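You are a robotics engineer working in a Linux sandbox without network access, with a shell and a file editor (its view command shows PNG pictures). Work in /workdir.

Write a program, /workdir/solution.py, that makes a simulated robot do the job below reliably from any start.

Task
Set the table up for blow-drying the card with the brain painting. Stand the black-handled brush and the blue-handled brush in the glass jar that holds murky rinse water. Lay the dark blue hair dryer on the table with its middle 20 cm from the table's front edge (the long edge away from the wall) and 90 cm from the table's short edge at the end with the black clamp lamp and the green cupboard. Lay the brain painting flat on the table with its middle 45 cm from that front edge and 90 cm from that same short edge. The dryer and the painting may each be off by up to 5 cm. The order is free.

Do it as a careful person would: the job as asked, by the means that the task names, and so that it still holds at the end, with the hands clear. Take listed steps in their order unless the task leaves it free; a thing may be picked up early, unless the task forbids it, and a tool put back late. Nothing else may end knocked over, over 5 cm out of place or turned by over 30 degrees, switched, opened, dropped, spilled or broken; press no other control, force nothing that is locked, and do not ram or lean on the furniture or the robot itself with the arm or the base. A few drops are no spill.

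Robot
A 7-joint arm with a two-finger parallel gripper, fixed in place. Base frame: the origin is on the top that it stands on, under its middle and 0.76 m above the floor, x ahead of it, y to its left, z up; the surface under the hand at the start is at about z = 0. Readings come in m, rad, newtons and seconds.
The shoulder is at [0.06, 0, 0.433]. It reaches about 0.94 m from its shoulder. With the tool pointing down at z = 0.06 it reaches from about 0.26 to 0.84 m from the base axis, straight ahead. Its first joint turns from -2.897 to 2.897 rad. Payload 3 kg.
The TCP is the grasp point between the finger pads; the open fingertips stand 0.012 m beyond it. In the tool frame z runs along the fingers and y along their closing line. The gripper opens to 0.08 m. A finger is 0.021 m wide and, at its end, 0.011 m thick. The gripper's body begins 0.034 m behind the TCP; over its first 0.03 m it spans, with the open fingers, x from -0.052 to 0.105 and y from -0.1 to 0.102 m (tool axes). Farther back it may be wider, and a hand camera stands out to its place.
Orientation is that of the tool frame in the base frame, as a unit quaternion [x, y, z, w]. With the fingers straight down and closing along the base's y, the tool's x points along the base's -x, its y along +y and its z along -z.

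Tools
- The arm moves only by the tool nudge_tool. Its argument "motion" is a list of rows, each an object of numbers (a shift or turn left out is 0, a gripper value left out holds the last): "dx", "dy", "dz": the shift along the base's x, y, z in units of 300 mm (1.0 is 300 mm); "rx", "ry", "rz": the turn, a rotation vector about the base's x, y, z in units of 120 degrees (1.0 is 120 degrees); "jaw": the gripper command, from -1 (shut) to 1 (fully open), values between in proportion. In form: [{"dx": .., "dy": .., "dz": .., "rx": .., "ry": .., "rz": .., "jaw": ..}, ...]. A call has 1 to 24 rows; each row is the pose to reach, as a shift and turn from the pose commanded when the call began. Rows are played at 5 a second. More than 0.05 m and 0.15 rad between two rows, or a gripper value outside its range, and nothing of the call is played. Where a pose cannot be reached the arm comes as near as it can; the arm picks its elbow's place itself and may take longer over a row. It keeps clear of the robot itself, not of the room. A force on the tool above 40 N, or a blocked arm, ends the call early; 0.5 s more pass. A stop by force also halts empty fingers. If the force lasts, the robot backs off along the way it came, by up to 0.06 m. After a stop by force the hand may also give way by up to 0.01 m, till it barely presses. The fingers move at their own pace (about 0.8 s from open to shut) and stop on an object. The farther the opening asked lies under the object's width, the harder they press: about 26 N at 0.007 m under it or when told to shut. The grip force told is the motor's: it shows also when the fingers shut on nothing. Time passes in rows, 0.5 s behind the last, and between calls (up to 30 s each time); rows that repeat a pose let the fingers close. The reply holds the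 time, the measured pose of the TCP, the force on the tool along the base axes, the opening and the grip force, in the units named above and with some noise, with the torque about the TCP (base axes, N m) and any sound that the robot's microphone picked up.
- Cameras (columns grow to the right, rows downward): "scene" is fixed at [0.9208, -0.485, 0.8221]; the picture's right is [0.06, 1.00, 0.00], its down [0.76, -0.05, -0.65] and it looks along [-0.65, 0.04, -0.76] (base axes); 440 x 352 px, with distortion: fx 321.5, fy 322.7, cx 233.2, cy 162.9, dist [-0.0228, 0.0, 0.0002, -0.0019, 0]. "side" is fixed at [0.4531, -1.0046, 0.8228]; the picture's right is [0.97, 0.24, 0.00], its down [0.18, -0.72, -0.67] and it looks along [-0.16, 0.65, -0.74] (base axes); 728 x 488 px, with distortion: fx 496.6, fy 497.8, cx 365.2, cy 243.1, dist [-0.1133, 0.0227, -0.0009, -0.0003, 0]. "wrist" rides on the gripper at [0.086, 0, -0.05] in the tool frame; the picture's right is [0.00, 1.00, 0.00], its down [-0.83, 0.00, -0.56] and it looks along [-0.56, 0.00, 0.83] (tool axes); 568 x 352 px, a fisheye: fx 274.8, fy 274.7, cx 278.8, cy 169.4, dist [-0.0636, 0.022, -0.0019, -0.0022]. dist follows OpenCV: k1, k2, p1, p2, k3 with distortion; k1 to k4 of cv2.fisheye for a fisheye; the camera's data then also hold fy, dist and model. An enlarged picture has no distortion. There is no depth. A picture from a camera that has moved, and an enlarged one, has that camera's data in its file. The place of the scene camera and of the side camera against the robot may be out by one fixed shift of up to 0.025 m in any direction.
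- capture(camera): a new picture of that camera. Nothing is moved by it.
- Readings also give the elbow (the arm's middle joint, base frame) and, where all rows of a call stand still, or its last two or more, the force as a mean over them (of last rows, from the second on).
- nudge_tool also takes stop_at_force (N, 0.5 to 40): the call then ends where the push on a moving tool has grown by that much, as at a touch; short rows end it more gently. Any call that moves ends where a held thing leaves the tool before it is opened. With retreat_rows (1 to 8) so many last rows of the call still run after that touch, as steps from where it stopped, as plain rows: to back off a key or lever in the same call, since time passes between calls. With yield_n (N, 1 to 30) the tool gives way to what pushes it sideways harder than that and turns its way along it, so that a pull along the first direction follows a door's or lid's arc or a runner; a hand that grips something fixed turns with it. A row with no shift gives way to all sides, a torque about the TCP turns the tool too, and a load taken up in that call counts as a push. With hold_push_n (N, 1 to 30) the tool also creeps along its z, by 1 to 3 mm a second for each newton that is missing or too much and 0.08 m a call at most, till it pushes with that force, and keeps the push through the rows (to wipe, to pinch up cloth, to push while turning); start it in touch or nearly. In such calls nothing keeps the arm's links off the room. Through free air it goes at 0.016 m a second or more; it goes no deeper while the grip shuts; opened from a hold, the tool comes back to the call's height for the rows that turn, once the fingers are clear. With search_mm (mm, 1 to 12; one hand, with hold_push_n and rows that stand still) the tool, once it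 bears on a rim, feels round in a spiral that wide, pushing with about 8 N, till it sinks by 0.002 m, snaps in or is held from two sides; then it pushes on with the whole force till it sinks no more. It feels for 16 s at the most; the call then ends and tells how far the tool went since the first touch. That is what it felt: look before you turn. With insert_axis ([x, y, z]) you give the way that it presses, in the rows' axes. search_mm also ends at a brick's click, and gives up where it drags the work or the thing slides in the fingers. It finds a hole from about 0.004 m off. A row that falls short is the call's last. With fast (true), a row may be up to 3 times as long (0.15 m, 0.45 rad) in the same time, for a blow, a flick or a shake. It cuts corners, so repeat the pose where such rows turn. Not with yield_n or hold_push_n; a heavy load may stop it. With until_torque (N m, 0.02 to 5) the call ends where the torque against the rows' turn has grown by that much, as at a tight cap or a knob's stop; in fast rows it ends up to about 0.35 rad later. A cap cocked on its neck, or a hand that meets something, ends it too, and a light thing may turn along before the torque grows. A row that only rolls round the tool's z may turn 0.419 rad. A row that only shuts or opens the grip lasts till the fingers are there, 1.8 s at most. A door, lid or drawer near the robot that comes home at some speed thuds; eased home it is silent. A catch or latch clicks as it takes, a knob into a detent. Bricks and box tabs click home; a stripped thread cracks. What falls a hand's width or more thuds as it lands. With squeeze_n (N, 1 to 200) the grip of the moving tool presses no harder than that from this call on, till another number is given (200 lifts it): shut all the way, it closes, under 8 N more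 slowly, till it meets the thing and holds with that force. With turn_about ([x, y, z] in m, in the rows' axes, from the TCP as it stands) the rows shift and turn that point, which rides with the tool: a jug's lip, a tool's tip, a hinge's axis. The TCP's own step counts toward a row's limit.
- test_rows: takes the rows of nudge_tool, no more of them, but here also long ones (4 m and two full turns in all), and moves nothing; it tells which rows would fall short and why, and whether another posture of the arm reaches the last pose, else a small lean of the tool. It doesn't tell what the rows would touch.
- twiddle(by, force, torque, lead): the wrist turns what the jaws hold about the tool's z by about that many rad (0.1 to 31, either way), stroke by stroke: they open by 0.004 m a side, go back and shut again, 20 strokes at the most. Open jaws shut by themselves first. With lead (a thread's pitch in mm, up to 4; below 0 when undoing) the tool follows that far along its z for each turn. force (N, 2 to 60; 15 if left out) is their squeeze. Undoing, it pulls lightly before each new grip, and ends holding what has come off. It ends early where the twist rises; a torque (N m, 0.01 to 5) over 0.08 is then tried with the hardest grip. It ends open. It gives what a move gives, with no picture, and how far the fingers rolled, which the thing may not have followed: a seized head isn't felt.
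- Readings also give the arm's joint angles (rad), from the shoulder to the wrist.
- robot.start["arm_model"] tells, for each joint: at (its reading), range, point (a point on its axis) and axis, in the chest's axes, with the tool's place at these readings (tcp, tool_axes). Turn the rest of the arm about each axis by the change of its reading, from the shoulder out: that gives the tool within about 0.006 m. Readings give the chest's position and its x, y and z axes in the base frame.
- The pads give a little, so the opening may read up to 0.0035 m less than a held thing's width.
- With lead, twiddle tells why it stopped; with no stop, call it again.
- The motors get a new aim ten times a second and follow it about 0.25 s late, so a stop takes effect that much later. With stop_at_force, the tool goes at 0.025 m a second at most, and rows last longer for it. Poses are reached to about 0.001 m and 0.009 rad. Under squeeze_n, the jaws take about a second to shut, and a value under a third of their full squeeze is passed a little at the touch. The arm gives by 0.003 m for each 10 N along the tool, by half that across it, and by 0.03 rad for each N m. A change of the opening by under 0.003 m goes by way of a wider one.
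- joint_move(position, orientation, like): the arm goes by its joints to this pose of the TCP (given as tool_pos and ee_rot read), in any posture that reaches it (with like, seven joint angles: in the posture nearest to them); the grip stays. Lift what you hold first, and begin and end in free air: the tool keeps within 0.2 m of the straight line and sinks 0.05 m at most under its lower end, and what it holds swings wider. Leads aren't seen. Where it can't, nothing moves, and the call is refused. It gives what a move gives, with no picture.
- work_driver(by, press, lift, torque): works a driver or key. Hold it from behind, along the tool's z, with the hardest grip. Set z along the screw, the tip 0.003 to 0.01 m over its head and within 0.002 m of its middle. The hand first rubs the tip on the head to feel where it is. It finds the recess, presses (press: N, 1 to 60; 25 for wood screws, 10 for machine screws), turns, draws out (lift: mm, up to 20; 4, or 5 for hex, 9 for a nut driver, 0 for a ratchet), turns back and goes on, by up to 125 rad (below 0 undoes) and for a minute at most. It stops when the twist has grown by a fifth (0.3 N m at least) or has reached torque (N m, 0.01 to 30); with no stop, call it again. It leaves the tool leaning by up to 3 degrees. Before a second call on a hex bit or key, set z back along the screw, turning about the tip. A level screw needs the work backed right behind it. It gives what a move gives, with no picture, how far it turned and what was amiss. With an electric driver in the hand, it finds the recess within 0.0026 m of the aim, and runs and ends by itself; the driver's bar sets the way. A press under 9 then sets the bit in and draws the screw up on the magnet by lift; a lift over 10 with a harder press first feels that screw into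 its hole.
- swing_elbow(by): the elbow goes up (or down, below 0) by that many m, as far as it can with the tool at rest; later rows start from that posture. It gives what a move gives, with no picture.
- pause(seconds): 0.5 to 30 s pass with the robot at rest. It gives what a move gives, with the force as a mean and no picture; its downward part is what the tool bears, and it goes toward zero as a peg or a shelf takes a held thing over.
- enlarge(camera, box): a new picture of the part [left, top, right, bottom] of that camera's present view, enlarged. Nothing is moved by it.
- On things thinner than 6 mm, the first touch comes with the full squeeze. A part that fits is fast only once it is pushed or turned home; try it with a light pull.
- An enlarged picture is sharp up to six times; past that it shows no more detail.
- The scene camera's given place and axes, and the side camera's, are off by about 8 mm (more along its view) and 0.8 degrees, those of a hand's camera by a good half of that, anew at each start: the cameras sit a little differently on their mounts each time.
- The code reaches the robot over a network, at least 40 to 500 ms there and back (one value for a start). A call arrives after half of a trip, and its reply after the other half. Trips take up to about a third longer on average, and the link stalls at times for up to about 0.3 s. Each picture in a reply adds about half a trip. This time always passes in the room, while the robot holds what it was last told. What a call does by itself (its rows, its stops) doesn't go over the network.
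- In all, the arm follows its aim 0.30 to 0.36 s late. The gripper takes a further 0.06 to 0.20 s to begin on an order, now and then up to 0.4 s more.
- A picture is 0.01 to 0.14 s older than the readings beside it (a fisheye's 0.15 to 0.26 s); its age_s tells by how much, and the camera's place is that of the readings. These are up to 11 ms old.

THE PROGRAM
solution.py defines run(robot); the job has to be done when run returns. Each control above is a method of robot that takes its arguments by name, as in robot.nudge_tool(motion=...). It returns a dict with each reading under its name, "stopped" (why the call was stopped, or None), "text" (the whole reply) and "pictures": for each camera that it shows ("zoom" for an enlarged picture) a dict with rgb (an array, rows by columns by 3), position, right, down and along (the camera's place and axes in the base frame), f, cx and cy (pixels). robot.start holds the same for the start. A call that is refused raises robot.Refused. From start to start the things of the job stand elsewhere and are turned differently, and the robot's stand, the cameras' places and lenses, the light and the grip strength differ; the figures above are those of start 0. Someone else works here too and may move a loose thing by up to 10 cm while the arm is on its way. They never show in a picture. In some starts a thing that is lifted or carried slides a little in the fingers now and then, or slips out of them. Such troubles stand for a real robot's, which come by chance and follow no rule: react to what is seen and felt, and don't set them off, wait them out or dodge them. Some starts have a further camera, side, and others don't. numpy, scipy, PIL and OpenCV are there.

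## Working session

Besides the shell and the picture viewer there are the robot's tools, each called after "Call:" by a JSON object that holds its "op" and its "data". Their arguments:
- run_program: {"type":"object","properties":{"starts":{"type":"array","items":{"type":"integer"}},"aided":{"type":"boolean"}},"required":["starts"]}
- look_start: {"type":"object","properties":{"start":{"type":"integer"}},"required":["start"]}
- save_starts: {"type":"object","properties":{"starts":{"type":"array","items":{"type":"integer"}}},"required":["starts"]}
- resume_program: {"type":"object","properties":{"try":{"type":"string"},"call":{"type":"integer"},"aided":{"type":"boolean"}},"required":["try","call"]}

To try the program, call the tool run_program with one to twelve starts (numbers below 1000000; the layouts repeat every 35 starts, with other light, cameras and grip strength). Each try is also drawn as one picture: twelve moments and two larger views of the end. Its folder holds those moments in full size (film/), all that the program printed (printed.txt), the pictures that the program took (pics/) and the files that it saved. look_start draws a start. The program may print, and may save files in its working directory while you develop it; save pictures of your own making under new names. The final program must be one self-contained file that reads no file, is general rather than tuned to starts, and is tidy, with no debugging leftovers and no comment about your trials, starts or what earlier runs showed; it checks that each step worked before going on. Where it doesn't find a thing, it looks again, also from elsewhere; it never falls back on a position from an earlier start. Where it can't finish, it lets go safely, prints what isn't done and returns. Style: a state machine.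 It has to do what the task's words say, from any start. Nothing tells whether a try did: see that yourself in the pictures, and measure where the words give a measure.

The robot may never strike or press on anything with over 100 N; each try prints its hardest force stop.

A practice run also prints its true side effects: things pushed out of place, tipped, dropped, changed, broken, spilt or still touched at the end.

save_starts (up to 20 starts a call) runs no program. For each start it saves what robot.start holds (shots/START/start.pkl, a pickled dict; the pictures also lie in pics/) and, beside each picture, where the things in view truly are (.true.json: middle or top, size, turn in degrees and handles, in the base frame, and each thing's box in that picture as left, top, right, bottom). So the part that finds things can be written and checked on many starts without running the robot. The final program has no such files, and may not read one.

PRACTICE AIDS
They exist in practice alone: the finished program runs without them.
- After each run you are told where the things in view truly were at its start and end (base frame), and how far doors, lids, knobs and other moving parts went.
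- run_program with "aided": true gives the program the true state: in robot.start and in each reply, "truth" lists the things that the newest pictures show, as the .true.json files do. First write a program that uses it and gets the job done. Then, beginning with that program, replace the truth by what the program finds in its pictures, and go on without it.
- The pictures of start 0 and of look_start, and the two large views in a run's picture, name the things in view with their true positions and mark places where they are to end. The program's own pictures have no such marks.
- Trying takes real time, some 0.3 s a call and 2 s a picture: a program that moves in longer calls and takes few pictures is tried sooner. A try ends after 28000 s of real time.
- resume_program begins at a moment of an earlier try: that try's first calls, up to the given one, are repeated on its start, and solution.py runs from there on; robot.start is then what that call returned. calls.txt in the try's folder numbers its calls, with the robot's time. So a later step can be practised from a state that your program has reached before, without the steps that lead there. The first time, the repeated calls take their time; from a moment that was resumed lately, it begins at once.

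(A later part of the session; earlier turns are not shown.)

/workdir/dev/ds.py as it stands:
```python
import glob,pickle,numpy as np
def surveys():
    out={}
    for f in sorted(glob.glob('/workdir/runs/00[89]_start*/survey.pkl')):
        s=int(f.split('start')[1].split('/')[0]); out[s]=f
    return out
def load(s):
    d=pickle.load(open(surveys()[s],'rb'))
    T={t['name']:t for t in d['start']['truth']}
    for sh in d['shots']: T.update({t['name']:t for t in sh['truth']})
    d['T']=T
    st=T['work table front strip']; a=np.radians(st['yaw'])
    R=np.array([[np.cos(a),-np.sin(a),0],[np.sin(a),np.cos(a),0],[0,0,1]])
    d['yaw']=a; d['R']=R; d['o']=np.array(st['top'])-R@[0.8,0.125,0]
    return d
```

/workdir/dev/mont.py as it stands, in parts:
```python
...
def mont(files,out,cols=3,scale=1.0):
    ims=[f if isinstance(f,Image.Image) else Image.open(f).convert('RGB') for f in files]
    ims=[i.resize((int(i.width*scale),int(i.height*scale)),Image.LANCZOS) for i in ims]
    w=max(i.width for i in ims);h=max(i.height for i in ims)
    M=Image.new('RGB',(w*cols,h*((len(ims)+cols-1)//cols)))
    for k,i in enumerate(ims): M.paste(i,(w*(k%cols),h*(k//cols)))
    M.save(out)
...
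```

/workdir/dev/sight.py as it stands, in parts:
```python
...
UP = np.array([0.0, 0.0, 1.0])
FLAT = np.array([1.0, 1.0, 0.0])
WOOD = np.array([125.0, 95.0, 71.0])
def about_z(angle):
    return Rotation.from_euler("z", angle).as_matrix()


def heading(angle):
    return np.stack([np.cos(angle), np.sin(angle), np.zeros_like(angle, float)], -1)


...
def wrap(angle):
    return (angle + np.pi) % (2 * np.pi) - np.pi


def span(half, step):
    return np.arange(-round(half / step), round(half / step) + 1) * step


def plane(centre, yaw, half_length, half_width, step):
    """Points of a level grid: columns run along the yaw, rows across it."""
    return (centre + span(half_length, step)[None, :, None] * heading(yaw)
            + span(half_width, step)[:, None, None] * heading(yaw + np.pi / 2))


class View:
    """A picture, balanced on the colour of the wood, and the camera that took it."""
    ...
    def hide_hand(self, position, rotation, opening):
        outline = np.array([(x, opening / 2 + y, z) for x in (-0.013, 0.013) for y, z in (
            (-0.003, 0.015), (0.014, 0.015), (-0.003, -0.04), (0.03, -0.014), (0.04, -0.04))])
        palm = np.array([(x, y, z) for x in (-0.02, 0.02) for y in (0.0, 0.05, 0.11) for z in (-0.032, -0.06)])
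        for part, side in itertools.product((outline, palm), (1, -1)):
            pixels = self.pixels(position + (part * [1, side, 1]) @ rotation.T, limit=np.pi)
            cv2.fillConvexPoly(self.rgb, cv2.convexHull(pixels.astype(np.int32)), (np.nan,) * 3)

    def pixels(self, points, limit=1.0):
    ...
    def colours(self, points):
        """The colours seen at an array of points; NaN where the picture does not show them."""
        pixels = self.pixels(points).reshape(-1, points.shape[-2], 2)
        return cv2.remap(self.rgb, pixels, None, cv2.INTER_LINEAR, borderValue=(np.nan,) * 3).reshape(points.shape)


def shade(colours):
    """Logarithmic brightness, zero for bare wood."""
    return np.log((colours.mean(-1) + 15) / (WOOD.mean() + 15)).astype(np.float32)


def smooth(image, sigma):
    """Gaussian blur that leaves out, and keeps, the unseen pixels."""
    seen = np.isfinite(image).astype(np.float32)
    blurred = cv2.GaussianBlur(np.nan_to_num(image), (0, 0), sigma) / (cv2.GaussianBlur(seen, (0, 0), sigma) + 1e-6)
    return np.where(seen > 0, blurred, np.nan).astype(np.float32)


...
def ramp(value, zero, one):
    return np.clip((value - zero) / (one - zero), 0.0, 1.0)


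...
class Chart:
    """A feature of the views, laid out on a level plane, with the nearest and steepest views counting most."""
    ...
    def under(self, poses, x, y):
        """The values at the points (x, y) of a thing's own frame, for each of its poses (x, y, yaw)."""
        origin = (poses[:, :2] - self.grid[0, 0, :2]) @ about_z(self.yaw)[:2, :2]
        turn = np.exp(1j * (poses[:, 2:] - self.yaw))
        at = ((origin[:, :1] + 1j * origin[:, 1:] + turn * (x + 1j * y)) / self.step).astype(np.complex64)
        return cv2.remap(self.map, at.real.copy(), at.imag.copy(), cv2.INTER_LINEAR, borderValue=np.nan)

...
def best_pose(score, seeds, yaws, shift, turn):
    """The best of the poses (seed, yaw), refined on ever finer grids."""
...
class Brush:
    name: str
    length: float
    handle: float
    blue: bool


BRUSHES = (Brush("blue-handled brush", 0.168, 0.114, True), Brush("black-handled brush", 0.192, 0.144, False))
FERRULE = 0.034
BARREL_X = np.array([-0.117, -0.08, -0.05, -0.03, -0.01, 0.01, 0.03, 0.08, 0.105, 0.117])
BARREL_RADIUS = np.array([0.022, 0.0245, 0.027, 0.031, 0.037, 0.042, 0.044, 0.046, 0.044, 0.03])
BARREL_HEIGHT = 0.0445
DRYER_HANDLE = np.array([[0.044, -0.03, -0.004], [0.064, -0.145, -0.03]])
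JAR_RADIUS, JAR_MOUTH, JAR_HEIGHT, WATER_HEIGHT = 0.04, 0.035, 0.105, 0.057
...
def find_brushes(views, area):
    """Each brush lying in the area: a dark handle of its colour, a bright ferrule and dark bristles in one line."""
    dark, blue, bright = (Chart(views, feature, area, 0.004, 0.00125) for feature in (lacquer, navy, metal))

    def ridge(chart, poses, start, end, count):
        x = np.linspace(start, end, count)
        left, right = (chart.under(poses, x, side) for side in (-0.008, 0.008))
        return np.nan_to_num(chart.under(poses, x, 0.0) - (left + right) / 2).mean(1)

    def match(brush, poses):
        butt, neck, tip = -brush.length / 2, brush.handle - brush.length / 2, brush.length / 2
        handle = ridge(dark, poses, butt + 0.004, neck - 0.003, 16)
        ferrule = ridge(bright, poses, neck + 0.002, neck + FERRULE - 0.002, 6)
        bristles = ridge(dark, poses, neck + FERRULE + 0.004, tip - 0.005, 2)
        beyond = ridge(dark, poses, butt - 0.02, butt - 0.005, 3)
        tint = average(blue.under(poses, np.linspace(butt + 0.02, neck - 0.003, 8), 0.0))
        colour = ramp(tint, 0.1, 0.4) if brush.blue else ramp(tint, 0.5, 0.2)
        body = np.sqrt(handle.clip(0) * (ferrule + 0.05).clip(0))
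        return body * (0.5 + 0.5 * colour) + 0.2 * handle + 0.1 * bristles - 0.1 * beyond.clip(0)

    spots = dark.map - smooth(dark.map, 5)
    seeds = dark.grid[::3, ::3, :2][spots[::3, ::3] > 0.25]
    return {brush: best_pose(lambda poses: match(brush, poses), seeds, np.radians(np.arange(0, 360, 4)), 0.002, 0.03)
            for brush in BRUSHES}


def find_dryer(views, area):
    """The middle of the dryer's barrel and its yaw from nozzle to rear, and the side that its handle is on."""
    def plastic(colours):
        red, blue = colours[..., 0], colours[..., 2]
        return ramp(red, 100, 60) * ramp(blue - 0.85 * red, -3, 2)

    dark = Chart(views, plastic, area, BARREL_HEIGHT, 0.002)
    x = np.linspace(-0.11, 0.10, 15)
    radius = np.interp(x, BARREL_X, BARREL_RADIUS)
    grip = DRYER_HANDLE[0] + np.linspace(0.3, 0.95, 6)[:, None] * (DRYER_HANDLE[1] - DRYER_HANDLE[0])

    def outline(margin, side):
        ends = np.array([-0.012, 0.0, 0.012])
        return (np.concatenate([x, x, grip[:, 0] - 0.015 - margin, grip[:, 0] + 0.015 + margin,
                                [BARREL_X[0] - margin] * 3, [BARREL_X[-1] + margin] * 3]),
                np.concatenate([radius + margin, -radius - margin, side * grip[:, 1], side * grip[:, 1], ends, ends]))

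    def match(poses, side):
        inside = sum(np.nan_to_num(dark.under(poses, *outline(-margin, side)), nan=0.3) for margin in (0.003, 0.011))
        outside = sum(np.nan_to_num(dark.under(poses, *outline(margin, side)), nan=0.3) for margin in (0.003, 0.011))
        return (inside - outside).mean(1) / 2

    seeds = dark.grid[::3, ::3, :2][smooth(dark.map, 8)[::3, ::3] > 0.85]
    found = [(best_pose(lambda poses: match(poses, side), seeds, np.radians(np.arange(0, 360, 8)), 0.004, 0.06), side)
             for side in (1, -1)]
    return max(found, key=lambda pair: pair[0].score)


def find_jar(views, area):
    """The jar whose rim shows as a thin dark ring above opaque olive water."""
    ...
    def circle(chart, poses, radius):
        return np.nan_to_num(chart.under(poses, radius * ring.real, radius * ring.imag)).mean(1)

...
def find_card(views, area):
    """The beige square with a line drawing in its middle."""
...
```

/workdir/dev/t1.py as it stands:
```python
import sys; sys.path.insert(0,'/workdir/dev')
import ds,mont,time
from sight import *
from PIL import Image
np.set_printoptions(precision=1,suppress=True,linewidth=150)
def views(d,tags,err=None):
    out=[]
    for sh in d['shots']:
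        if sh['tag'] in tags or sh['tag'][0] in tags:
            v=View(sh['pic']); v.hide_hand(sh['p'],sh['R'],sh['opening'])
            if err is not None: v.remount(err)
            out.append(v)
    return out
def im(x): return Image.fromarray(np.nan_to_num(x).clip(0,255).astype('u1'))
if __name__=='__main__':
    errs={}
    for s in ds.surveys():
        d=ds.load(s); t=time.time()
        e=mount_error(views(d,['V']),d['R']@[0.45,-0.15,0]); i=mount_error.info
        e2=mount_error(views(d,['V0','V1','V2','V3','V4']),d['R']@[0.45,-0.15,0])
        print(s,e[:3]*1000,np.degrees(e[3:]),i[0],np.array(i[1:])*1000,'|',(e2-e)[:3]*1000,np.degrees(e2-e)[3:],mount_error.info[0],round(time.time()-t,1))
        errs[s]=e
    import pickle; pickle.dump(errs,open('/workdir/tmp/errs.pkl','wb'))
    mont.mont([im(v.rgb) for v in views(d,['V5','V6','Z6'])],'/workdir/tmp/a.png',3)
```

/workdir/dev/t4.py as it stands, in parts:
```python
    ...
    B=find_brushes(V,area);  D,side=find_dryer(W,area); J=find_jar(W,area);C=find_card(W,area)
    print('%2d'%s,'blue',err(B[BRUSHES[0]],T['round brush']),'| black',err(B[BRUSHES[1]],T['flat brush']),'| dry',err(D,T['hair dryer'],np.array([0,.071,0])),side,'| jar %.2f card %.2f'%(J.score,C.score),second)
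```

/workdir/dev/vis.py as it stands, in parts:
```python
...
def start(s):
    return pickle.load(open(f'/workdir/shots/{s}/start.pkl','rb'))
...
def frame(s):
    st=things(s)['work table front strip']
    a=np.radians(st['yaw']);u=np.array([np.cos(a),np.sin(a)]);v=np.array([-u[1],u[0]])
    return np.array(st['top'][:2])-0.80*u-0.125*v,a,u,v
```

```bash
cd /workdir; cat > dev/t5.py <<'EOF'
from t1 import *
import pickle
errs=pickle.load(open('/workdir/tmp/errs.pkl','rb'))
ims=[];ims2=[]
def plastic(colours):
    red, blue = colours[..., 0], colours[..., 2]
    return ramp(red, 100, 60) * ramp(blue - 0.85 * red, -3, 2)
for s in [0,41,44,46,48]:
    d=ds.load(s); V=views(d,['Z7'],errs[s]); t=d['T']['hair dryer']; y=np.radians(t['yaw'])
    c=np.array(t['centre'])*FLAT+about_z(y)@[0,.071,BARREL_HEIGHT]
    g=plane(c-about_z(y)@[0,0.05,0],y,0.14,0.14,0.00085); x=V[0].colours(g)
    for L,I in ((ims,x*1.6),(ims2,np.repeat(plastic(x)[...,None],3,-1)*200)):
        I=np.nan_to_num(I).clip(0,255).astype('u1').copy()
        P=lambda a,b:(int(round((a+.14)/.00085)),int(round((b+.19)/.00085)))
        for a in np.linspace(-.117,.117,40):
            r=np.interp(a,BARREL_X,BARREL_RADIUS)
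            for b in(r,-r): cv2.circle(I,P(a,b),1,(0,255,0),-1)
        for k in np.linspace(0.2,1,10):
            h=DRYER_HANDLE[0]*(1-k)+DRYER_HANDLE[1]*k
            for b in(.015,-.015): cv2.circle(I,P(h[0]+b,h[1]),1,(0,255,0),-1)
        L.append(Image.fromarray(I[::-1]))
mont.mont(ims+ims2,'/workdir/tmp/a.png',5,1)
EOF
cd dev; python3 t5.py
```

```text
(no output)
```

View /workdir/tmp/a.png

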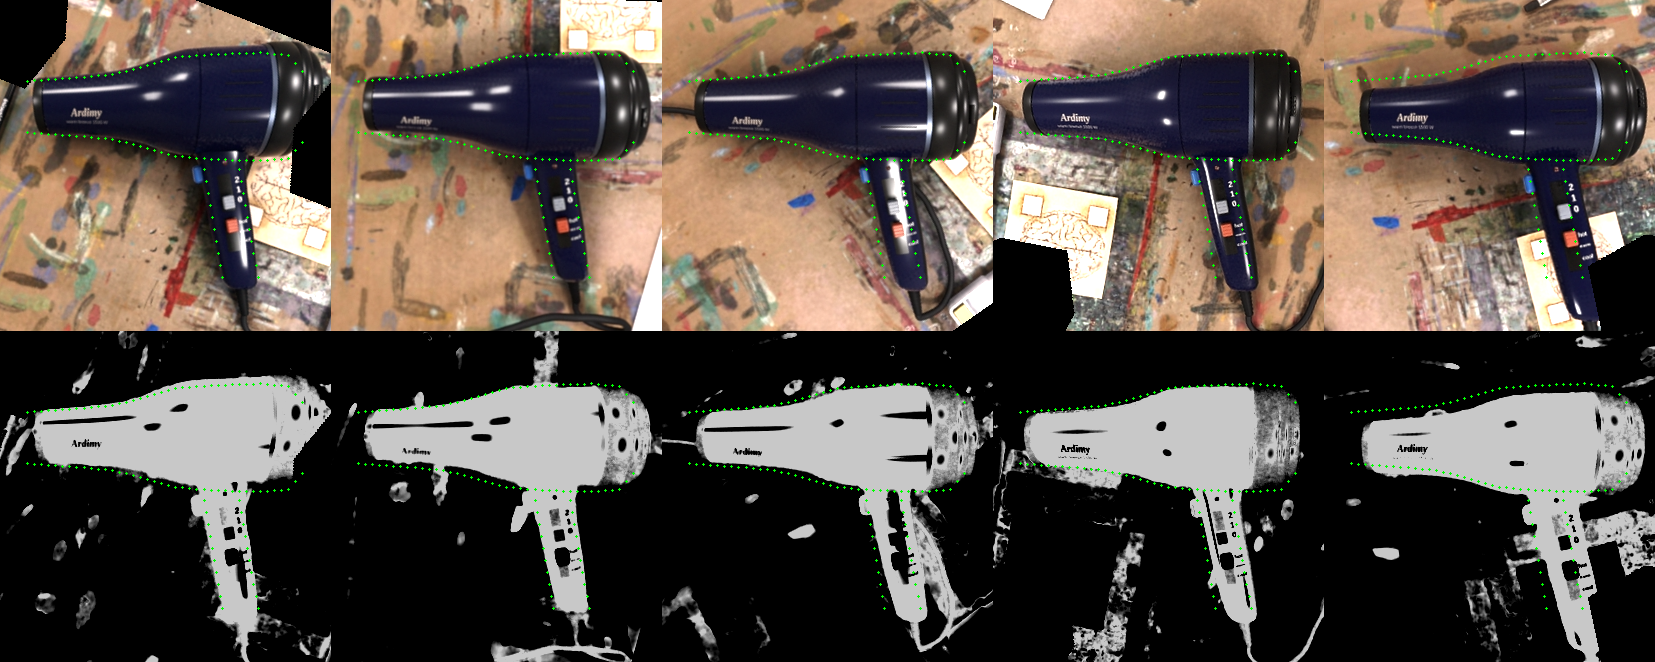

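```bash
cd /workdir; python3 - <<'EOF'
s=open('dev/sight.py').read()
s=s.replace("BARREL_X = np.array([-0.117, -0.08, -0.05, -0.03, -0.01, 0.01, 0.03, 0.08, 0.105, 0.117])","BARREL_X = np.array([-0.113, -0.08, -0.05, -0.03, -0.01, 0.01, 0.03, 0.08, 0.105, 0.12])")
s=s.replace("[0.022, 0.0245, 0.027, 0.031, 0.037, 0.042, 0.044, 0.046, 0.044, 0.03]","[0.019, 0.0225, 0.026, 0.03, 0.036, 0.0405, 0.043, 0.045, 0.043, 0.03]")
s=s.replace("""        red, blue = colours[..., 0], colours[..., 2]
        return ramp(red, 100, 60) * ramp(blue - 0.85 * red, -3, 2)""","""        red, _, blue = np.moveaxis(smooth(colours, 0.6), -1, 0)
        return ramp(red, 100, 60) * ramp(blue - 0.75 * red, -2, 2)""")
s=s.replace("[[0.044, -0.03, -0.004], [0.064, -0.145, -0.03]]","[[0.047, -0.03, -0.004], [0.068, -0.145, -0.03]]")
open('dev/sight.py','w').write(s)
EOF
cat > dev/t4.py <<'EOF'
from t1 import *
import pickle,sight
errs=pickle.load(open('/workdir/tmp/errs.pkl','rb'))
np.set_printoptions(precision=0,suppress=True,linewidth=170)
def err(S,t,off=np.zeros(3),per=360):
    y=np.radians(t.get('yaw',0)); R=about_z(y); e=(S.place-np.array(t['centre'])-R@off)@R
    return '%.2f [%4.0f %4.0f] %4.0f'%(S.score,e[0]*1000,e[1]*1000,(np.degrees(S.yaw-y)+per/2)%per-per/2)
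def erase(V,t,hl,hw,h=0.01):
    R=about_z(np.radians(t.get('yaw',45))); P=np.array(t['centre'])*FLAT+np.array(list(itertools.product((-hl,hl),(-hw,hw),(0,h))))@R.T
    for v in V:
        px=v.pixels(P,limit=3); m=np.zeros(v.rgb.shape[:2],'u1'); cv2.fillConvexPoly(m,cv2.convexHull(px.astype('i4')),1); v.rgb[(m>0)&np.isfinite(v.rgb[...,0])]=WOOD
for s in ds.surveys():
    d=ds.load(s); V=views(d,sys.argv[1].split(','),errs[s]); W=views(d,sys.argv[2].split(','),errs[s]); T=d['T']
    area=(d['o']+d['R']@[0.78,0.35,0],d['yaw'],0.52,0.37)
    B=find_brushes(V,area);  D,side=find_dryer(W,area); J=find_jar(W,area);C=find_card(W,area)
    print('%2d'%s,'blue',err(B[BRUSHES[0]],T['round brush']),'| black',err(B[BRUSHES[1]],T['flat brush']),'| dry',err(D,T['hair dryer'],np.array([0,.071,0])),side,'| jar %.2f card %.2f'%(J.score,C.score),end=' false: ')
    loc=lambda S:'%.2f@%.2f,%.2f'%(S.score,*((S.place-d['o'])@d['R'])[:2])
    erase(V,T['round brush'],.09,.008); print(loc(find_brushes(V,area)[BRUSHES[0]]),end=' ')
    V=views(d,sys.argv[1].split(','),errs[s]);erase(V,T['flat brush'],.1,.008); print(loc(find_brushes(V,area)[BRUSHES[1]]),end=' ')
    erase(W,T['brain painting'],.055,.055); print(loc(find_card(W,area)))
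EOF
cd dev; python3 t4.py Z Z,V0,V5,V6,V7
```

```text
 0 blue 1.16 [  -0   -1]    0 | black 1.12 [  -4    1]    0 | dry 0.54 [   2    2]   -2 1 | jar 0.79 card 0.70 false: 0.68@0.78,0.52 0.70@0.78,0.09 0.26@0.41,0.56
 2 blue 1.19 [  -2   -3]    0 | black 1.05 [  -2    2]   -0 | dry 0.65 [  -3    1]    2 1 | jar 0.57 card 0.68 false: 0.63@0.81,0.27 0.83@1.02,0.06 0.20@0.89,0.69
 3 blue 0.86 [  -2   -0]   -0 | black 0.65 [-267  247]  -11 | dry 0.57 [  -2    1]    3 1 | jar 0.80 card 0.86 false: 0.39@0.82,0.63 0.65@0.82,0.09 0.25@0.41,0.56
41 blue 1.15 [  -2    0]   -0 | black 1.14 [  -1   -1]   -1 | dry 0.67 [   2    3]   -2 1 | jar 0.81 card 0.79 false: 0.66@0.81,0.27 0.69@0.85,0.08 0.23@0.41,0.56
44 blue 1.21 [  -1    1]   -0 | black 1.09 [  -0   -1]    1 | dry 0.55 [   4   -0]   -2 1 | jar 0.80 card 0.82 false: 0.60@0.61,0.31 0.69@0.79,0.19 0.25@0.41,0.56
46 blue 1.13 [   1   -0]   -1 | black 1.01 [  -4    1]   -1 | dry 0.66 [  -1   -0]    1 1 | jar 0.78 card 0.81 false: 0.58@0.78,0.26 0.74@0.74,0.32 0.23@0.42,0.55
48 blue 1.16 [  -1    1]   -1 | black 0.88 [  -2   -0]   -1 | dry 0.62 [   8   -6]    2 1 | jar 0.84 card 0.58 false: 0.54@0.69,0.28 0.74@0.79,0.21 0.26@0.41,0.57
51 blue 1.21 [  -1    1]   -0 | black 1.11 [   0   -1]   -1 | dry 0.65 [   6    2]   -1 1 | jar 0.72 card 0.87 false: 0.63@0.65,0.26 0.79@0.88,0.16 0.20@0.89,0.70
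55 blue 1.14 [  -2   -0]   -1 | black 0.96 [  -1   -0]    0 | dry 0.62 [  -3    2]   -2 1 | jar 0.84 card 0.45 false: 0.54@0.76,0.39 0.72@0.88,0.14 0.11@0.32,0.73
56 blue 1.04 [  -3    3]   -1 | black 0.94 [   1   -0]    1 | dry 0.54 [  -2    2]    2 1 | jar 0.77 card 0.36 false: 0.67@0.74,0.43 0.74@0.77,0.03 0.19@0.89,0.69
57 blue 1.20 [  -2   -1]   -0 | black 1.09 [  -3   -1]    2 | dry 0.61 [   1    1]   -1 1 | jar 0.81 card 0.85 false: 0.61@0.74,0.41 0.63@0.91,0.14 0.11@0.60,-0.01
58 blue 0.94 [  -1    1]   -0 | black 1.17 [  -2    1]    0 | dry 0.59 [  -1    3]    1 1 | jar 0.81 card 0.86 false: 0.67@0.81,0.27 0.75@1.03,0.31 0.21@0.89,0.70
```

```bash
cd /workdir; python3 - <<'EOF'
s=open('dev/sight.py').read()
old=s[s.index("        colour = ramp(tint"):s.index("    spots = dark.map")]
new='''        colour = ramp(tint, 0.0, 0.35) if brush.blue else ramp(tint, 0.5, 0.15)
        if len(poses) == 1: find_brushes.info = np.round([handle[0], ferrule[0], bristles[0], beyond[0], tint[0]], 2).tolist()
        return colour * np.sqrt(handle.clip(0) * (ferrule + 0.05).clip(0)) * (0.85 + 0.15 * bristles - 0.2 * beyond.clip(0))
    find_brushes.match = match

'''
s=s.replace(old,new)
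open('dev/sight.py','w').write(s)
EOF
cat > dev/t6.py <<'EOF'
from t1 import *
import pickle,sight
errs=pickle.load(open('/workdir/tmp/errs.pkl','rb'))
exec(open('t4.py').read().split('for s in ds')[0].split('linewidth=170)')[1])
for s in ds.surveys():
    d=ds.load(s); V=views(d,['Z'],errs[s]); T=d['T']
    area=(d['o']+d['R']@[0.78,0.35,0],d['yaw'],0.52,0.37)
    def rep(B,k):
        S=B[BRUSHES[k]]; find_brushes.match(BRUSHES[k],np.array([[*S.place[:2],S.yaw]]))
        return '%.2f@%.2f,%.2f'%(S.score,*((S.place-d['o'])@d['R'])[:2])+str(find_brushes.info).replace(' ','').replace('0.','.')
    B=find_brushes(V,area); print(s,rep(B,0),rep(B,1),end=' || ')
    erase(V,T['round brush'],.09,.008);erase(V,T['flat brush'],.1,.008)
    B=find_brushes(V,area); print(rep(B,0)[:14],rep(B,1))
EOF
cd dev; python3 t6.py
```

```text
0 0.83@0.81,0.10[.97,.89,.14,.0,.87] 0.86@0.80,0.27[.75,.94,1.0,.0,.0] || 0.52@0.78,0.52 0.47@1.09,0.58[.56,.35,1.0,.0,.01]
2 0.88@1.01,0.06[.94,.9,.56,.0,1.0] 0.79@0.80,0.27[.76,.87,.65,.0,.0] || 0.42@0.81,0.38 0.47@0.80,0.63[.39,.74,.0,.0,.0]
3 0.64@0.80,0.10[.58,.85,.22,.0,.82] 0.45@0.80,0.63[.4,.64,.0,.0,.0] || 0.25@1.03,0.48 0.45@0.80,0.63[.4,.64,.0,.0,.0]
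41 0.82@0.85,0.08[.93,.93,.06,.0,1.0] 0.88@0.80,0.27[.78,.96,.97,.0,.0] || 0.31@0.99,0.54 0.47@0.80,0.63[.4,.7,.04,.0,.0]
44 0.86@0.75,0.19[.98,.99,.05,.0,.95] 0.82@0.61,0.31[.81,.83,.83,.0,.0] || 0.41@0.90,0.61 0.46@0.98,0.34[.5,.53,.01,-.48,.08]
46 0.80@0.66,0.07[.99,.79,.19,.0,1.0] 0.74@0.82,0.28[.8,.75,.47,.0,.0] || 0.41@0.80,0.42 0.50@0.74,0.32[.76,.38,.16,-.27,.0]
48 0.82@0.81,0.19[.97,.91,-.01,.0,.97] 0.64@0.67,0.28[.71,.56,.86,.0,.0] || 0.36@0.78,0.59 0.48@1.02,0.58[.6,.47,.0,-.04,.0]
51 0.89@0.84,0.16[.98,.86,.64,.0,1.0] 0.85@0.66,0.27[.8,.88,.92,.0,.0] || 0.23@0.95,0.32 0.48@0.80,0.63[.45,.65,.0,.0,.0]
55 0.82@0.88,0.13[.92,.95,.0,.0,.92] 0.72@0.75,0.40[.68,.77,.83,.0,.0] || 0.20@0.58,0.31 0.44@0.80,0.63[.36,.71,.0,.0,.0]
56 0.76@0.78,0.04[.75,1.0,.0,.0,.67] 0.70@0.77,0.27[.66,.72,.95,.0,.0] || 0.51@0.74,0.43 0.48@0.80,0.63[.4,.73,.0,.0,.0]
57 0.86@0.90,0.13[.99,.93,.16,.0,1.0] 0.83@0.74,0.39[.79,.88,.78,.0,.0] || 0.35@1.01,0.55 0.42@0.84,0.63[.56,.38,.0,.0,.0]
58 0.64@0.72,0.14[.98,.48,.21,.0,1.0] 0.89@0.80,0.27[.88,.86,.99,.0,.0] || 0.39@0.95,0.43 0.50@1.03,0.31[.77,.29,.79,.0,.0]
```

```bash
cd /workdir; python3 - <<'EOF'
s=open('dev/sight.py').read()
old=s[s.index("    def ridge(chart, poses"):s.index("    find_brushes.match")]
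new='''    def ridge(chart, poses, start, end, count):
        x = np.linspace(start, end, count)
        left, right = (chart.under(poses, x, side) for side in (-0.008, 0.008))
        flanks = 0.7 * np.maximum(left, right) + 0.3 * np.minimum(left, right)
        return np.nan_to_num(chart.under(poses, x, 0.0) - flanks).mean(1).clip(0)

    def match(brush, poses):
        butt, neck, tip = -brush.length / 2, brush.handle - brush.length / 2, brush.length / 2
        handle = ridge(dark, poses, butt + 0.008, neck - 0.003, 16)
        ferrule = ridge(bright, poses, neck + 0.002, neck + FERRULE - 0.002, 6)
        bristles = ridge(dim, poses, neck + FERRULE + 0.004, tip - 0.006, 2)
        beyond = ridge(dark, poses, butt - 0.02, butt - 0.005, 3)
        shaft = np.linspace(butt + 0.02, neck - 0.003, 10)
        whole, tint = (np.nan_to_num(chart.under(poses, shaft, 0.0)).mean(1) for chart in (dark, blue))
        colour = ramp(tint, 0.1, 0.5) if brush.blue else ramp(tint, 0.5, 0.15)
        if len(poses) == 1: find_brushes.info = np.round([handle[0], ferrule[0], bristles[0], beyond[0], tint[0],whole[0]], 2).tolist()
        return colour * whole * np.sqrt(handle * ferrule) * (0.7 + 0.3 * bristles - 0.2 * beyond)
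'''
s=s.replace(old,new)
s=s.replace("""    dark, blue, bright = (Chart(views, feature, area, 0.004, 0.00125) for feature in (lacquer, navy, metal))""","""    dark, blue, bright, dim = (Chart(views, feature, area, 0.004, 0.00125) for feature in (
        lacquer, navy, metal, lambda colours: ramp(colours[..., 1], 85, 50)))""")
open('dev/sight.py','w').write(s)
EOF
cd dev; python3 t6.py
```

```text
0 0.89@0.81,0.10[.9900000095367432,.8700000047683716,.8799999952316284,.0,.8799999952316284,1.0] 0.67@0.80,0.27[.7400000095367432,.8899999856948853,.7300000190734863,.0,.0,.9100000262260437] || 0.35@0.78,0.52 0.27@1.08,0.58[.5299999713897705,.30000001192092896,1.0,.0,.009999999776482582,.6899999976158142]
2 0.91@1.01,0.06[1.0,.8999999761581421,.8500000238418579,.0,.9700000286102295,1.0] 0.53@0.92,0.28[.9300000071525574,.6299999952316284,.0,.0,.0,.9900000095367432] || 0.18@0.80,0.42 0.20@0.85,0.63[.6000000238418579,.25999999046325684,.0,.0,.0,.7300000190734863]
3 0.56@0.80,0.10[.41999998688697815,.8600000143051147,.8299999833106995,.0,.7699999809265137,.9900000095367432] 0.33@0.82,0.09[.25999999046325684,.6800000071525574,.8399999737739563,.0,.18000000715255737,.8999999761581421] || 0.11@1.07,0.48 0.17@0.92,0.28[.33000001311302185,.25,.0,.0,.10999999940395355,.8199999928474426]
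41 0.90@0.85,0.08[.9399999976158142,.9399999976158142,1.0,.0,.9100000262260437,.9599999785423279] 0.68@0.80,0.27[.7799999713897705,.8899999856948853,.7799999713897705,.0,.0,.8799999952316284] || 0.20@0.98,0.53 0.26@0.85,0.63[.6700000166893005,.33000001311302185,.0,.0,.0,.800000011920929]
44 0.88@0.74,0.19[.9700000286102295,.9599999785423279,.7799999713897705,.0,.9300000071525574,.9800000190734863] 0.71@0.61,0.31[.8199999928474426,.7099999785423279,.8999999761581421,.0,.0,.9599999785423279] || 0.29@0.90,0.61 0.29@0.99,0.34[.47999998927116394,.49000000953674316,.0,.0,.07999999821186066,.8700000047683716]
46 0.84@0.66,0.07[1.0,.7900000214576721,.8399999737739563,.0,1.0,1.0] 0.59@0.82,0.28[.7900000214576721,.7400000095367432,.2800000011920929,.0,.0,.9900000095367432] || 0.26@0.82,0.42 0.39@0.74,0.32[.7699999809265137,.28999999165534973,.8399999737739563,.0,.0,.8600000143051147]
48 0.87@0.81,0.20[.9900000095367432,.8199999928474426,.8799999952316284,.0,.9599999785423279,1.0] 0.37@0.68,0.28[.7699999809265137,.4699999988079071,.28999999165534973,.0,.0,.7799999713897705] || 0.21@0.79,0.54 0.26@1.05,0.50[.6899999976158142,.20999999344348907,.0,.0,.0,1.0]
51 0.80@0.84,0.16[.9800000190734863,.8600000143051147,.550000011920929,.0,1.0,1.0] 0.72@0.66,0.28[.8299999833106995,.800000011920929,.8399999737739563,.0,.0,.9200000166893005] || 0.16@0.87,0.24 0.24@0.85,0.63[.6899999976158142,.2800000011920929,.0,.0,.0,.7599999904632568]
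55 0.88@0.88,0.13[.9700000286102295,.8700000047683716,.9599999785423279,.0,.8700000047683716,.9599999785423279] 0.51@0.74,0.40[.6600000262260437,.7300000190734863,.7599999904632568,.0,.0,.7900000214576721] || 0.09@1.04,0.28 0.16@0.81,0.63[.30000001192092896,.5799999833106995,.30000001192092896,.0,.0,.47999998927116394]
56 0.77@0.78,0.04[.8100000023841858,.9599999785423279,.9399999976158142,.0,.6700000166893005,.8799999952316284] 0.53@0.77,0.27[.7099999785423279,.6299999952316284,.9200000166893005,.0,.0,.8199999928474426] || 0.30@0.74,0.44 0.22@0.80,0.63[.4099999964237213,.5699999928474426,.0,.0,.0,.6700000166893005]
57 0.94@0.90,0.13[1.0,.9100000262260437,.949999988079071,.0,1.0,1.0] 0.63@0.74,0.39[.7799999713897705,.8199999928474426,.4300000071525574,.0,.0,.949999988079071] || 0.21@1.01,0.55 0.31@0.85,0.63[.5099999904632568,.3700000047683716,.0,.0,.0,1.0]
58 0.67@0.72,0.14[.9800000190734863,.47999998927116394,.9200000166893005,.0,1.0,.9900000095367432] 0.73@0.80,0.27[.8700000047683716,.8500000238418579,.7200000286102295,.0,.0,.9300000071525574] || 0.27@0.95,0.43 0.34@1.03,0.31[.800000011920929,.3199999928474426,.10000000149011612,.009999999776482582,.019999999552965164,.9399999976158142]
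```

```bash
cd /workdir; python3 - <<'EOF'
s=open('dev/sight.py').read()
old=s[s.index("    def ridge(chart, poses"):s.index("    find_brushes.match")]
new='''    def ridge(chart, poses, x):
        left, right = (chart.under(poses, x, side) for side in (-0.008, 0.008))
        return np.nan_to_num(chart.under(poses, x, 0.0) - 0.7 * np.maximum(left, right) - 0.3 * np.minimum(left, right))

    def match(brush, poses):
        butt, neck, tip = -brush.length / 2, brush.handle - brush.length / 2, brush.length / 2
        shaft = np.linspace(butt + 0.008, neck - 0.003, 16)
        lettering = (shaft > neck - 0.075) & (shaft < neck - 0.025)
        handle = ridge(dark, poses, shaft)
        handle[:, lettering] = np.maximum(handle[:, lettering], ridge(bright, poses, shaft[lettering]))
        handle = handle.mean(1).clip(0)
        whole = np.nan_to_num(dark.under(poses, shaft[~lettering], 0.0)).mean(1)
        ferrule = ridge(bright, poses, np.linspace(neck + 0.002, neck + FERRULE - 0.002, 6)).mean(1).clip(0)
        bristles = ridge(dim, poses, np.linspace(neck + FERRULE + 0.004, tip - 0.006, 2)).mean(1).clip(0)
        cord = np.min([np.nan_to_num(dark.under(poses, butt - reach, np.linspace(-reach, reach, 7) / 2)).max(1)
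                       for reach in (0.01, 0.02, 0.03)], 0)
        tint = np.nan_to_num(blue.under(poses, shaft[2:], 0.0)).mean(1)
        colour = ramp(tint, 0.1, 0.5) if brush.blue else ramp(tint, 0.5, 0.15)
        if len(poses) == 1: find_brushes.info = [int(100*v[0]) for v in (handle,whole,ferrule,bristles,cord,tint)]
        return colour * whole * np.sqrt(handle * ferrule) * (0.75 + 0.25 * bristles) * (1 - 0.35 * ramp(cord, 0.5, 0.9))
'''
s=s.replace(old,new)
open('dev/sight.py','w').write(s)
EOF
cd dev; python3 t6.py
```

```text
0 0.90@0.81,0.10[99,100,87,85,0,95] 0.68@0.80,0.27[76,89,88,72,0,0] || 0.35@0.79,0.52 0.29@1.04,0.60[78,100,18,0,0,0]
2 0.91@1.01,0.06[100,100,89,85,0,99] 0.50@0.80,0.27[76,76,89,17,0,0] || 0.19@0.81,0.39 0.20@0.85,0.63[59,67,26,0,0,0]
3 0.68@0.80,0.10[60,99,87,80,0,70] 0.28@0.81,0.10[29,75,59,91,0,18] || 0.08@1.07,0.48 0.18@0.92,0.28[34,81,25,0,4,13]
41 0.91@0.85,0.08[94,98,90,99,0,96] 0.43@0.75,0.27[76,88,53,2,0,0] || 0.19@0.98,0.53 0.27@1.06,0.50[49,85,36,0,0,0]
44 0.90@0.74,0.19[98,99,94,72,0,94] 0.72@0.61,0.31[77,95,77,88,0,0] || 0.20@0.84,0.52 0.39@0.98,0.34[57,93,52,0,47,10]
46 0.85@0.66,0.07[99,100,78,83,0,99] 0.64@0.82,0.28[82,99,75,27,0,0] || 0.28@0.82,0.42 0.32@0.74,0.32[64,75,29,82,44,0]
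48 0.87@0.81,0.20[99,100,81,88,0,95] 0.39@0.68,0.28[67,65,64,61,0,0] || 0.19@0.78,0.59 0.26@0.85,0.63[64,77,30,0,0,0]
51 0.82@0.84,0.16[96,99,95,40,0,88] 0.76@0.66,0.27[83,97,80,83,0,0] || 0.13@0.87,0.25 0.23@0.85,0.63[69,69,28,0,0,0]
55 0.91@0.88,0.13[96,99,89,95,0,92] 0.55@0.74,0.40[70,82,71,75,0,0] || 0.07@1.04,0.28 0.12@1.03,0.38[16,71,28,0,0,0]
56 0.73@0.78,0.04[78,84,99,92,0,90] 0.53@0.77,0.27[74,79,62,92,0,0] || 0.32@0.74,0.44 0.21@1.03,0.32[80,80,14,0,0,0]
57 0.94@0.90,0.13[99,99,91,95,0,99] 0.72@0.73,0.39[92,99,89,15,0,0] || 0.26@1.01,0.55 0.32@0.85,0.63[50,97,37,0,0,0]
58 0.67@0.72,0.14[97,100,48,91,0,99] 0.71@0.80,0.27[87,88,85,72,0,0] || 0.22@0.95,0.44 0.35@1.03,0.31[81,87,31,12,0,0]
```

```bash
cd /workdir; python3 - <<'EOF'
s=open('dev/sight.py').read()
s=s.replace('''    name: str
    length: float
    handle: float
    blue: bool


BRUSHES = (Brush("blue-handled brush", 0.168, 0.114, True), Brush("black-handled brush", 0.192, 0.144, False))
FERRULE = 0.034
''','''    """A brush's ends are measured towards its bristles, from a point of its handle just behind the ferrule."""
    name: str
    butt: float
    tip: float
    blue: bool


BRUSHES = (Brush("blue-handled brush", -0.099, 0.069, True), Brush("black-handled brush", -0.129, 0.063, False))
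FERRULE = (0.015, 0.049)
''')
old=s[s.index("        butt, neck, tip = -brush"):s.index("        tint = np.nan_to_num(blue")]
new='''        shaft = np.linspace(brush.butt + 0.008, FERRULE[0] - 0.003, 16)
        lettering = (shaft > -0.06) & (shaft < -0.01)
        handle = ridge(dark, poses, shaft)
        handle[:, lettering] = np.maximum(handle[:, lettering], ridge(bright, poses, shaft[lettering]))
        handle = handle.mean(1).clip(0)
        whole = np.nan_to_num(dark.under(poses, shaft[~lettering], 0.0)).mean(1)
        ferrule = ridge(bright, poses, np.linspace(FERRULE[0] + 0.002, FERRULE[1] - 0.002, 6)).mean(1).clip(0)
        bristles = ridge(dim, poses, np.linspace(FERRULE[1] + 0.004, brush.tip - 0.006, 2)).mean(1).clip(0)
        cord = np.min([np.nan_to_num(dark.under(poses, brush.butt - reach, np.linspace(-reach, reach, 7) / 2)).max(1)
                       for reach in (0.01, 0.02, 0.03)], 0)
'''
s=s.replace(old,new)
old=s[s.index("    spots = dark.map - smooth"):s.index("def find_dryer")]
new='''    lines = (dark.map - smooth(dark.map, 5) > 0.2) & (dark.map > 0.6)
    seeds = dark.grid[::3, ::3, :2][lines[::3, ::3]]
    return {brush: best_pose(lambda poses: match(brush, poses), seeds, np.radians(np.arange(0, 360, 4)), 0.002, 0.03)
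            for brush in BRUSHES}


'''
s=s.replace(old,new)
s+='''

def table_direction(views):
    """The direction from the robot's foot to the dryer, the one large navy thing; roughly along the table."""
    grid = plane(BARREL_HEIGHT * UP, 0.0, 1.15, 1.15, 0.006)
    votes = 0.0
    for view in views:
        red, green, blue = np.moveaxis(view.colours(grid), -1, 0)
        votes += cv2.GaussianBlur(((blue > 1.4 * np.maximum(red, green) + 2) & (blue < 80)).astype(np.float32), (0, 0), 6)
    votes[np.linalg.norm(grid * FLAT, axis=-1) < 0.33] = 0
    x, y, _ = grid.reshape(-1, 3)[votes.argmax()]
    table_direction.info=votes.max()
    return np.arctan2(y, x) if votes.max() > 0.1 else None


def find_edge(views, area, turns):
    """The table's edge that runs along the area, with the table to its left.

    On the table all views show the same texture at the same place; beyond the edge, where the floor lies deeper,
    they differ.
    """
    centre, yaw, half_length, half_width = area
    chart = Chart(views, shade, (centre, yaw, half_length + 0.1, half_width + 0.15), 0.0, 0.003)
    levels = [smooth(shade(view.colours(chart.grid)), 0.8) for view in views]
    grain = np.array([np.tanh((level - smooth(level, 4)) / 0.03) for level in levels])
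    count, power = np.isfinite(grain).sum(0), np.nansum(grain ** 2, 0)
    shared, total = (cv2.GaussianBlur(image.astype(np.float32), (0, 0), 1.5)
                     for image in (np.nansum(grain, 0) ** 2 - power, (count - 1) * power))
    chart.map = np.where(count >= 2, shared / (total + 1e-3), np.nan).astype(np.float32)
    x, depth = (axis.ravel() for axis in np.meshgrid(span(half_length, 0.01), np.arange(0.002, 0.06, 0.006)))

    def match(poses):
        return np.nan_to_num(chart.under(poses, x, depth) - chart.under(poses, x, -depth)).mean(1)

    seeds = (centre + span(half_width, 0.005)[:, None] * heading(yaw + np.pi / 2))[:, :2]
    find_edge.chart=chart
    return best_pose(match, seeds, yaw + turns, 0.003, 0.01 * (len(turns) > 1))
'''
open('dev/sight.py','w').write(s)
EOF
cat > dev/t7.py <<'EOF'
from t1 import *
import pickle,sight,vis
errs=pickle.load(open('/workdir/tmp/errs.pkl','rb'))
o=[]
for s in range(40):
    st=vis.start(s); org,a,u,v=vis.frame(s); V=[]
    for n in ['scene','wrist']:
        w=View(st['pictures'][n])
        if n=='wrist': w.hide_hand(np.array(st['tool_pos']),Rotation.from_quat(st['ee_rot']).as_matrix(),st['opening'])
        V.append(w)
    r=table_direction(V); o.append('%d:%s(%.2f)'%(s,None if r is None else int(np.degrees(wrap(r-a))),table_direction.info))
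print(*o)
for s in ds.surveys():
    d=ds.load(s); V=views(d,['V0','V1','V2','V3','V4'],errs[s]); out=[]
    for dy in (-0.25,0.2):
        y=d['yaw']+dy; t=time.time()
        F=find_edge(V,(about_z(y)@[0.35,-0.42,0],y,0.35,0.25),np.radians(np.arange(-25,26,1.5)))
        out.append('%.2f v=%.0f yaw=%.2f %.1fs'%(F.score,((F.place-d['o'])@d['R'])[1]*1000,np.degrees(F.yaw-d['yaw']),time.time()-t))
    foot=F.place-heading(F.yaw)*(F.place@heading(F.yaw))
    E=find_edge(V,(foot+about_z(F.yaw)@[-0.25,0.1,0],F.yaw-np.pi/2,0.09,0.3),np.zeros(1))
    print(s,*out,'| short %.2f u=%.0f'%(E.score,((E.place-d['o'])@d['R'])[0]*1000))
EOF
cd dev; python3 t6.py; python3 t7.py
```

```text
0 0.90@0.79,0.10[99,100,87,86,0,94] 0.68@0.83,0.27[76,89,89,72,0,0] || 0.35@0.78,0.51 0.49@0.86,0.55[53,99,80,0,0,14]
2 0.91@0.99,0.06[99,99,90,85,0,99] 0.50@0.83,0.27[76,76,89,16,0,0] || 0.18@0.75,0.54 0.15@0.37,0.34[20,84,29,0,9,0]
3 0.69@0.79,0.10[60,98,86,84,0,74] 0.28@0.79,0.11[30,76,59,90,0,18] || 0.08@1.07,0.50 0.13@0.71,0.50[17,70,34,0,0,0]
41 0.91@0.85,0.06[93,98,92,99,0,96] 0.66@0.83,0.27[77,83,90,77,0,0] || 0.22@0.96,0.53 0.27@1.04,0.53[45,91,33,0,48,0]
44 0.90@0.76,0.19[98,99,95,72,0,94] 0.72@0.58,0.32[83,96,71,88,0,0] || 0.20@0.85,0.53 0.21@0.79,0.64[30,75,46,0,0,0]
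46 0.85@0.66,0.08[99,100,78,83,0,99] 0.64@0.85,0.29[82,99,75,27,0,0] || 0.28@0.83,0.42 0.31@0.70,0.32[64,75,29,79,48,0]
48 0.87@0.82,0.19[99,100,81,88,0,96] 0.25@1.06,0.47[63,92,20,0,43,0] || 0.22@0.77,0.63 0.25@1.06,0.47[63,92,20,0,43,0]
51 0.81@0.86,0.16[96,100,86,55,0,97] 0.77@0.64,0.25[82,97,83,81,0,0] || 0.16@0.87,0.31 0.18@0.71,0.51[20,78,43,0,0,0]
55 0.91@0.89,0.11[96,99,89,95,0,92] 0.56@0.77,0.38[71,83,71,75,0,0] || 0.18@1.04,0.27 0.13@1.04,0.27[15,79,35,0,0,16]
56 0.73@0.80,0.05[78,84,99,90,0,91] 0.53@0.74,0.28[74,79,62,92,0,0] || 0.32@0.74,0.42 0.24@1.00,0.32[87,89,14,0,0,0]
57 0.94@0.89,0.12[99,99,91,95,0,99] 0.73@0.73,0.43[85,98,86,43,0,0] || 0.25@1.00,0.56 0.29@0.80,0.62[28,97,54,0,0,0]
58 0.67@0.72,0.16[97,100,48,92,0,99] 0.71@0.83,0.27[87,89,85,71,0,0] || 0.22@0.96,0.44 0.34@1.00,0.31[80,87,31,12,0,0]
0:2(1.33) 1:0(1.08) 2:11(1.27) 3:-1(0.71) 4:0(1.00) 5:0(0.63) 6:6(1.26) 7:-7(1.14) 8:0(1.30) 9:4(1.24) 10:4(1.28) 11:4(1.13) 12:8(1.18) 13:1(1.09) 14:-2(0.97) 15:-2(1.08) 16:-8(1.29) 17:-4(0.60) 18:7(1.29) 19:0(1.32) 20:-6(0.58) 21:17(0.98) 22:9(1.12) 23:7(0.51) 24:3(0.53) 25:-4(0.94) 26:-5(0.93) 27:1(0.93) 28:0(1.14) 29:9(1.07) 30:3(1.24) 31:7(1.12) 32:-2(1.37) 33:0(0.64) 34:8(1.27) 35:4(1.32) 36:0(0.94) 37:14(0.43) 38:-2(1.15) 39:0(0.45)
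0 0.81 v=4 yaw=3.53 0.8s 0.69 v=10 yaw=2.46 0.5s | short 0.26 u=-11
2 0.65 v=8 yaw=5.24 0.7s 0.59 v=27 yaw=6.60 0.5s | short 0.34 u=450
3 0.64 v=2 yaw=3.10 0.6s 0.53 v=8 yaw=2.61 0.8s | short 0.16 u=139
41 0.79 v=3 yaw=2.68 0.7s 0.69 v=9 yaw=2.53 0.9s | short 0.18 u=-29
44 0.66 v=5 yaw=3.60 0.8s 0.56 v=11 yaw=2.75 0.7s | short 0.21 u=-6
46 0.80 v=5 yaw=3.10 0.8s 0.69 v=9 yaw=2.03 0.7s | short 0.20 u=-37
48 0.79 v=3 yaw=3.53 0.9s 0.68 v=9 yaw=2.88 0.8s | short 0.17 u=-9
51 0.83 v=9 yaw=2.97 0.7s 0.71 v=18 yaw=2.31 0.7s | short 0.53 u=427
55 0.81 v=3 yaw=3.32 0.7s 0.71 v=9 yaw=2.39 0.8s | short 0.16 u=-11
56 0.65 v=7 yaw=2.74 0.6s 0.50 v=14 yaw=3.10 0.7s | short 0.16 u=32
57 0.80 v=4 yaw=3.24 0.9s 0.71 v=10 yaw=2.32 0.9s | short 0.21 u=-11
58 0.62 v=3 yaw=2.61 0.9s 0.56 v=4 yaw=1.10 0.8s | short 0.22 u=121
```

```bash
cd /workdir; cat > dev/t8.py <<'EOF'
from t1 import *
import pickle,sight,vis
errs=pickle.load(open('/workdir/tmp/errs.pkl','rb'))
ims=[]
for s in [0,2,58]:
    d=ds.load(s); V=views(d,['V0','V1','V2','V3','V4'],errs[s]); y=d['yaw']
    F=find_edge(V,(about_z(y)@[0.35,-0.42,0],y,0.35,0.25),np.radians(np.arange(-25,26,1.5)))
    ims.append(im(find_edge.chart.map[::-1]*127+128))
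    print(F.score,np.degrees(F.yaw-y))
mont.mont(ims,'/workdir/tmp/a.png',3,1.5)
EOF
cd dev; python3 t8.py
```

```text
0.78560096 3.3579099744600445
0.6129579 7.788005615801592
0.65204895 2.430867769590872
```

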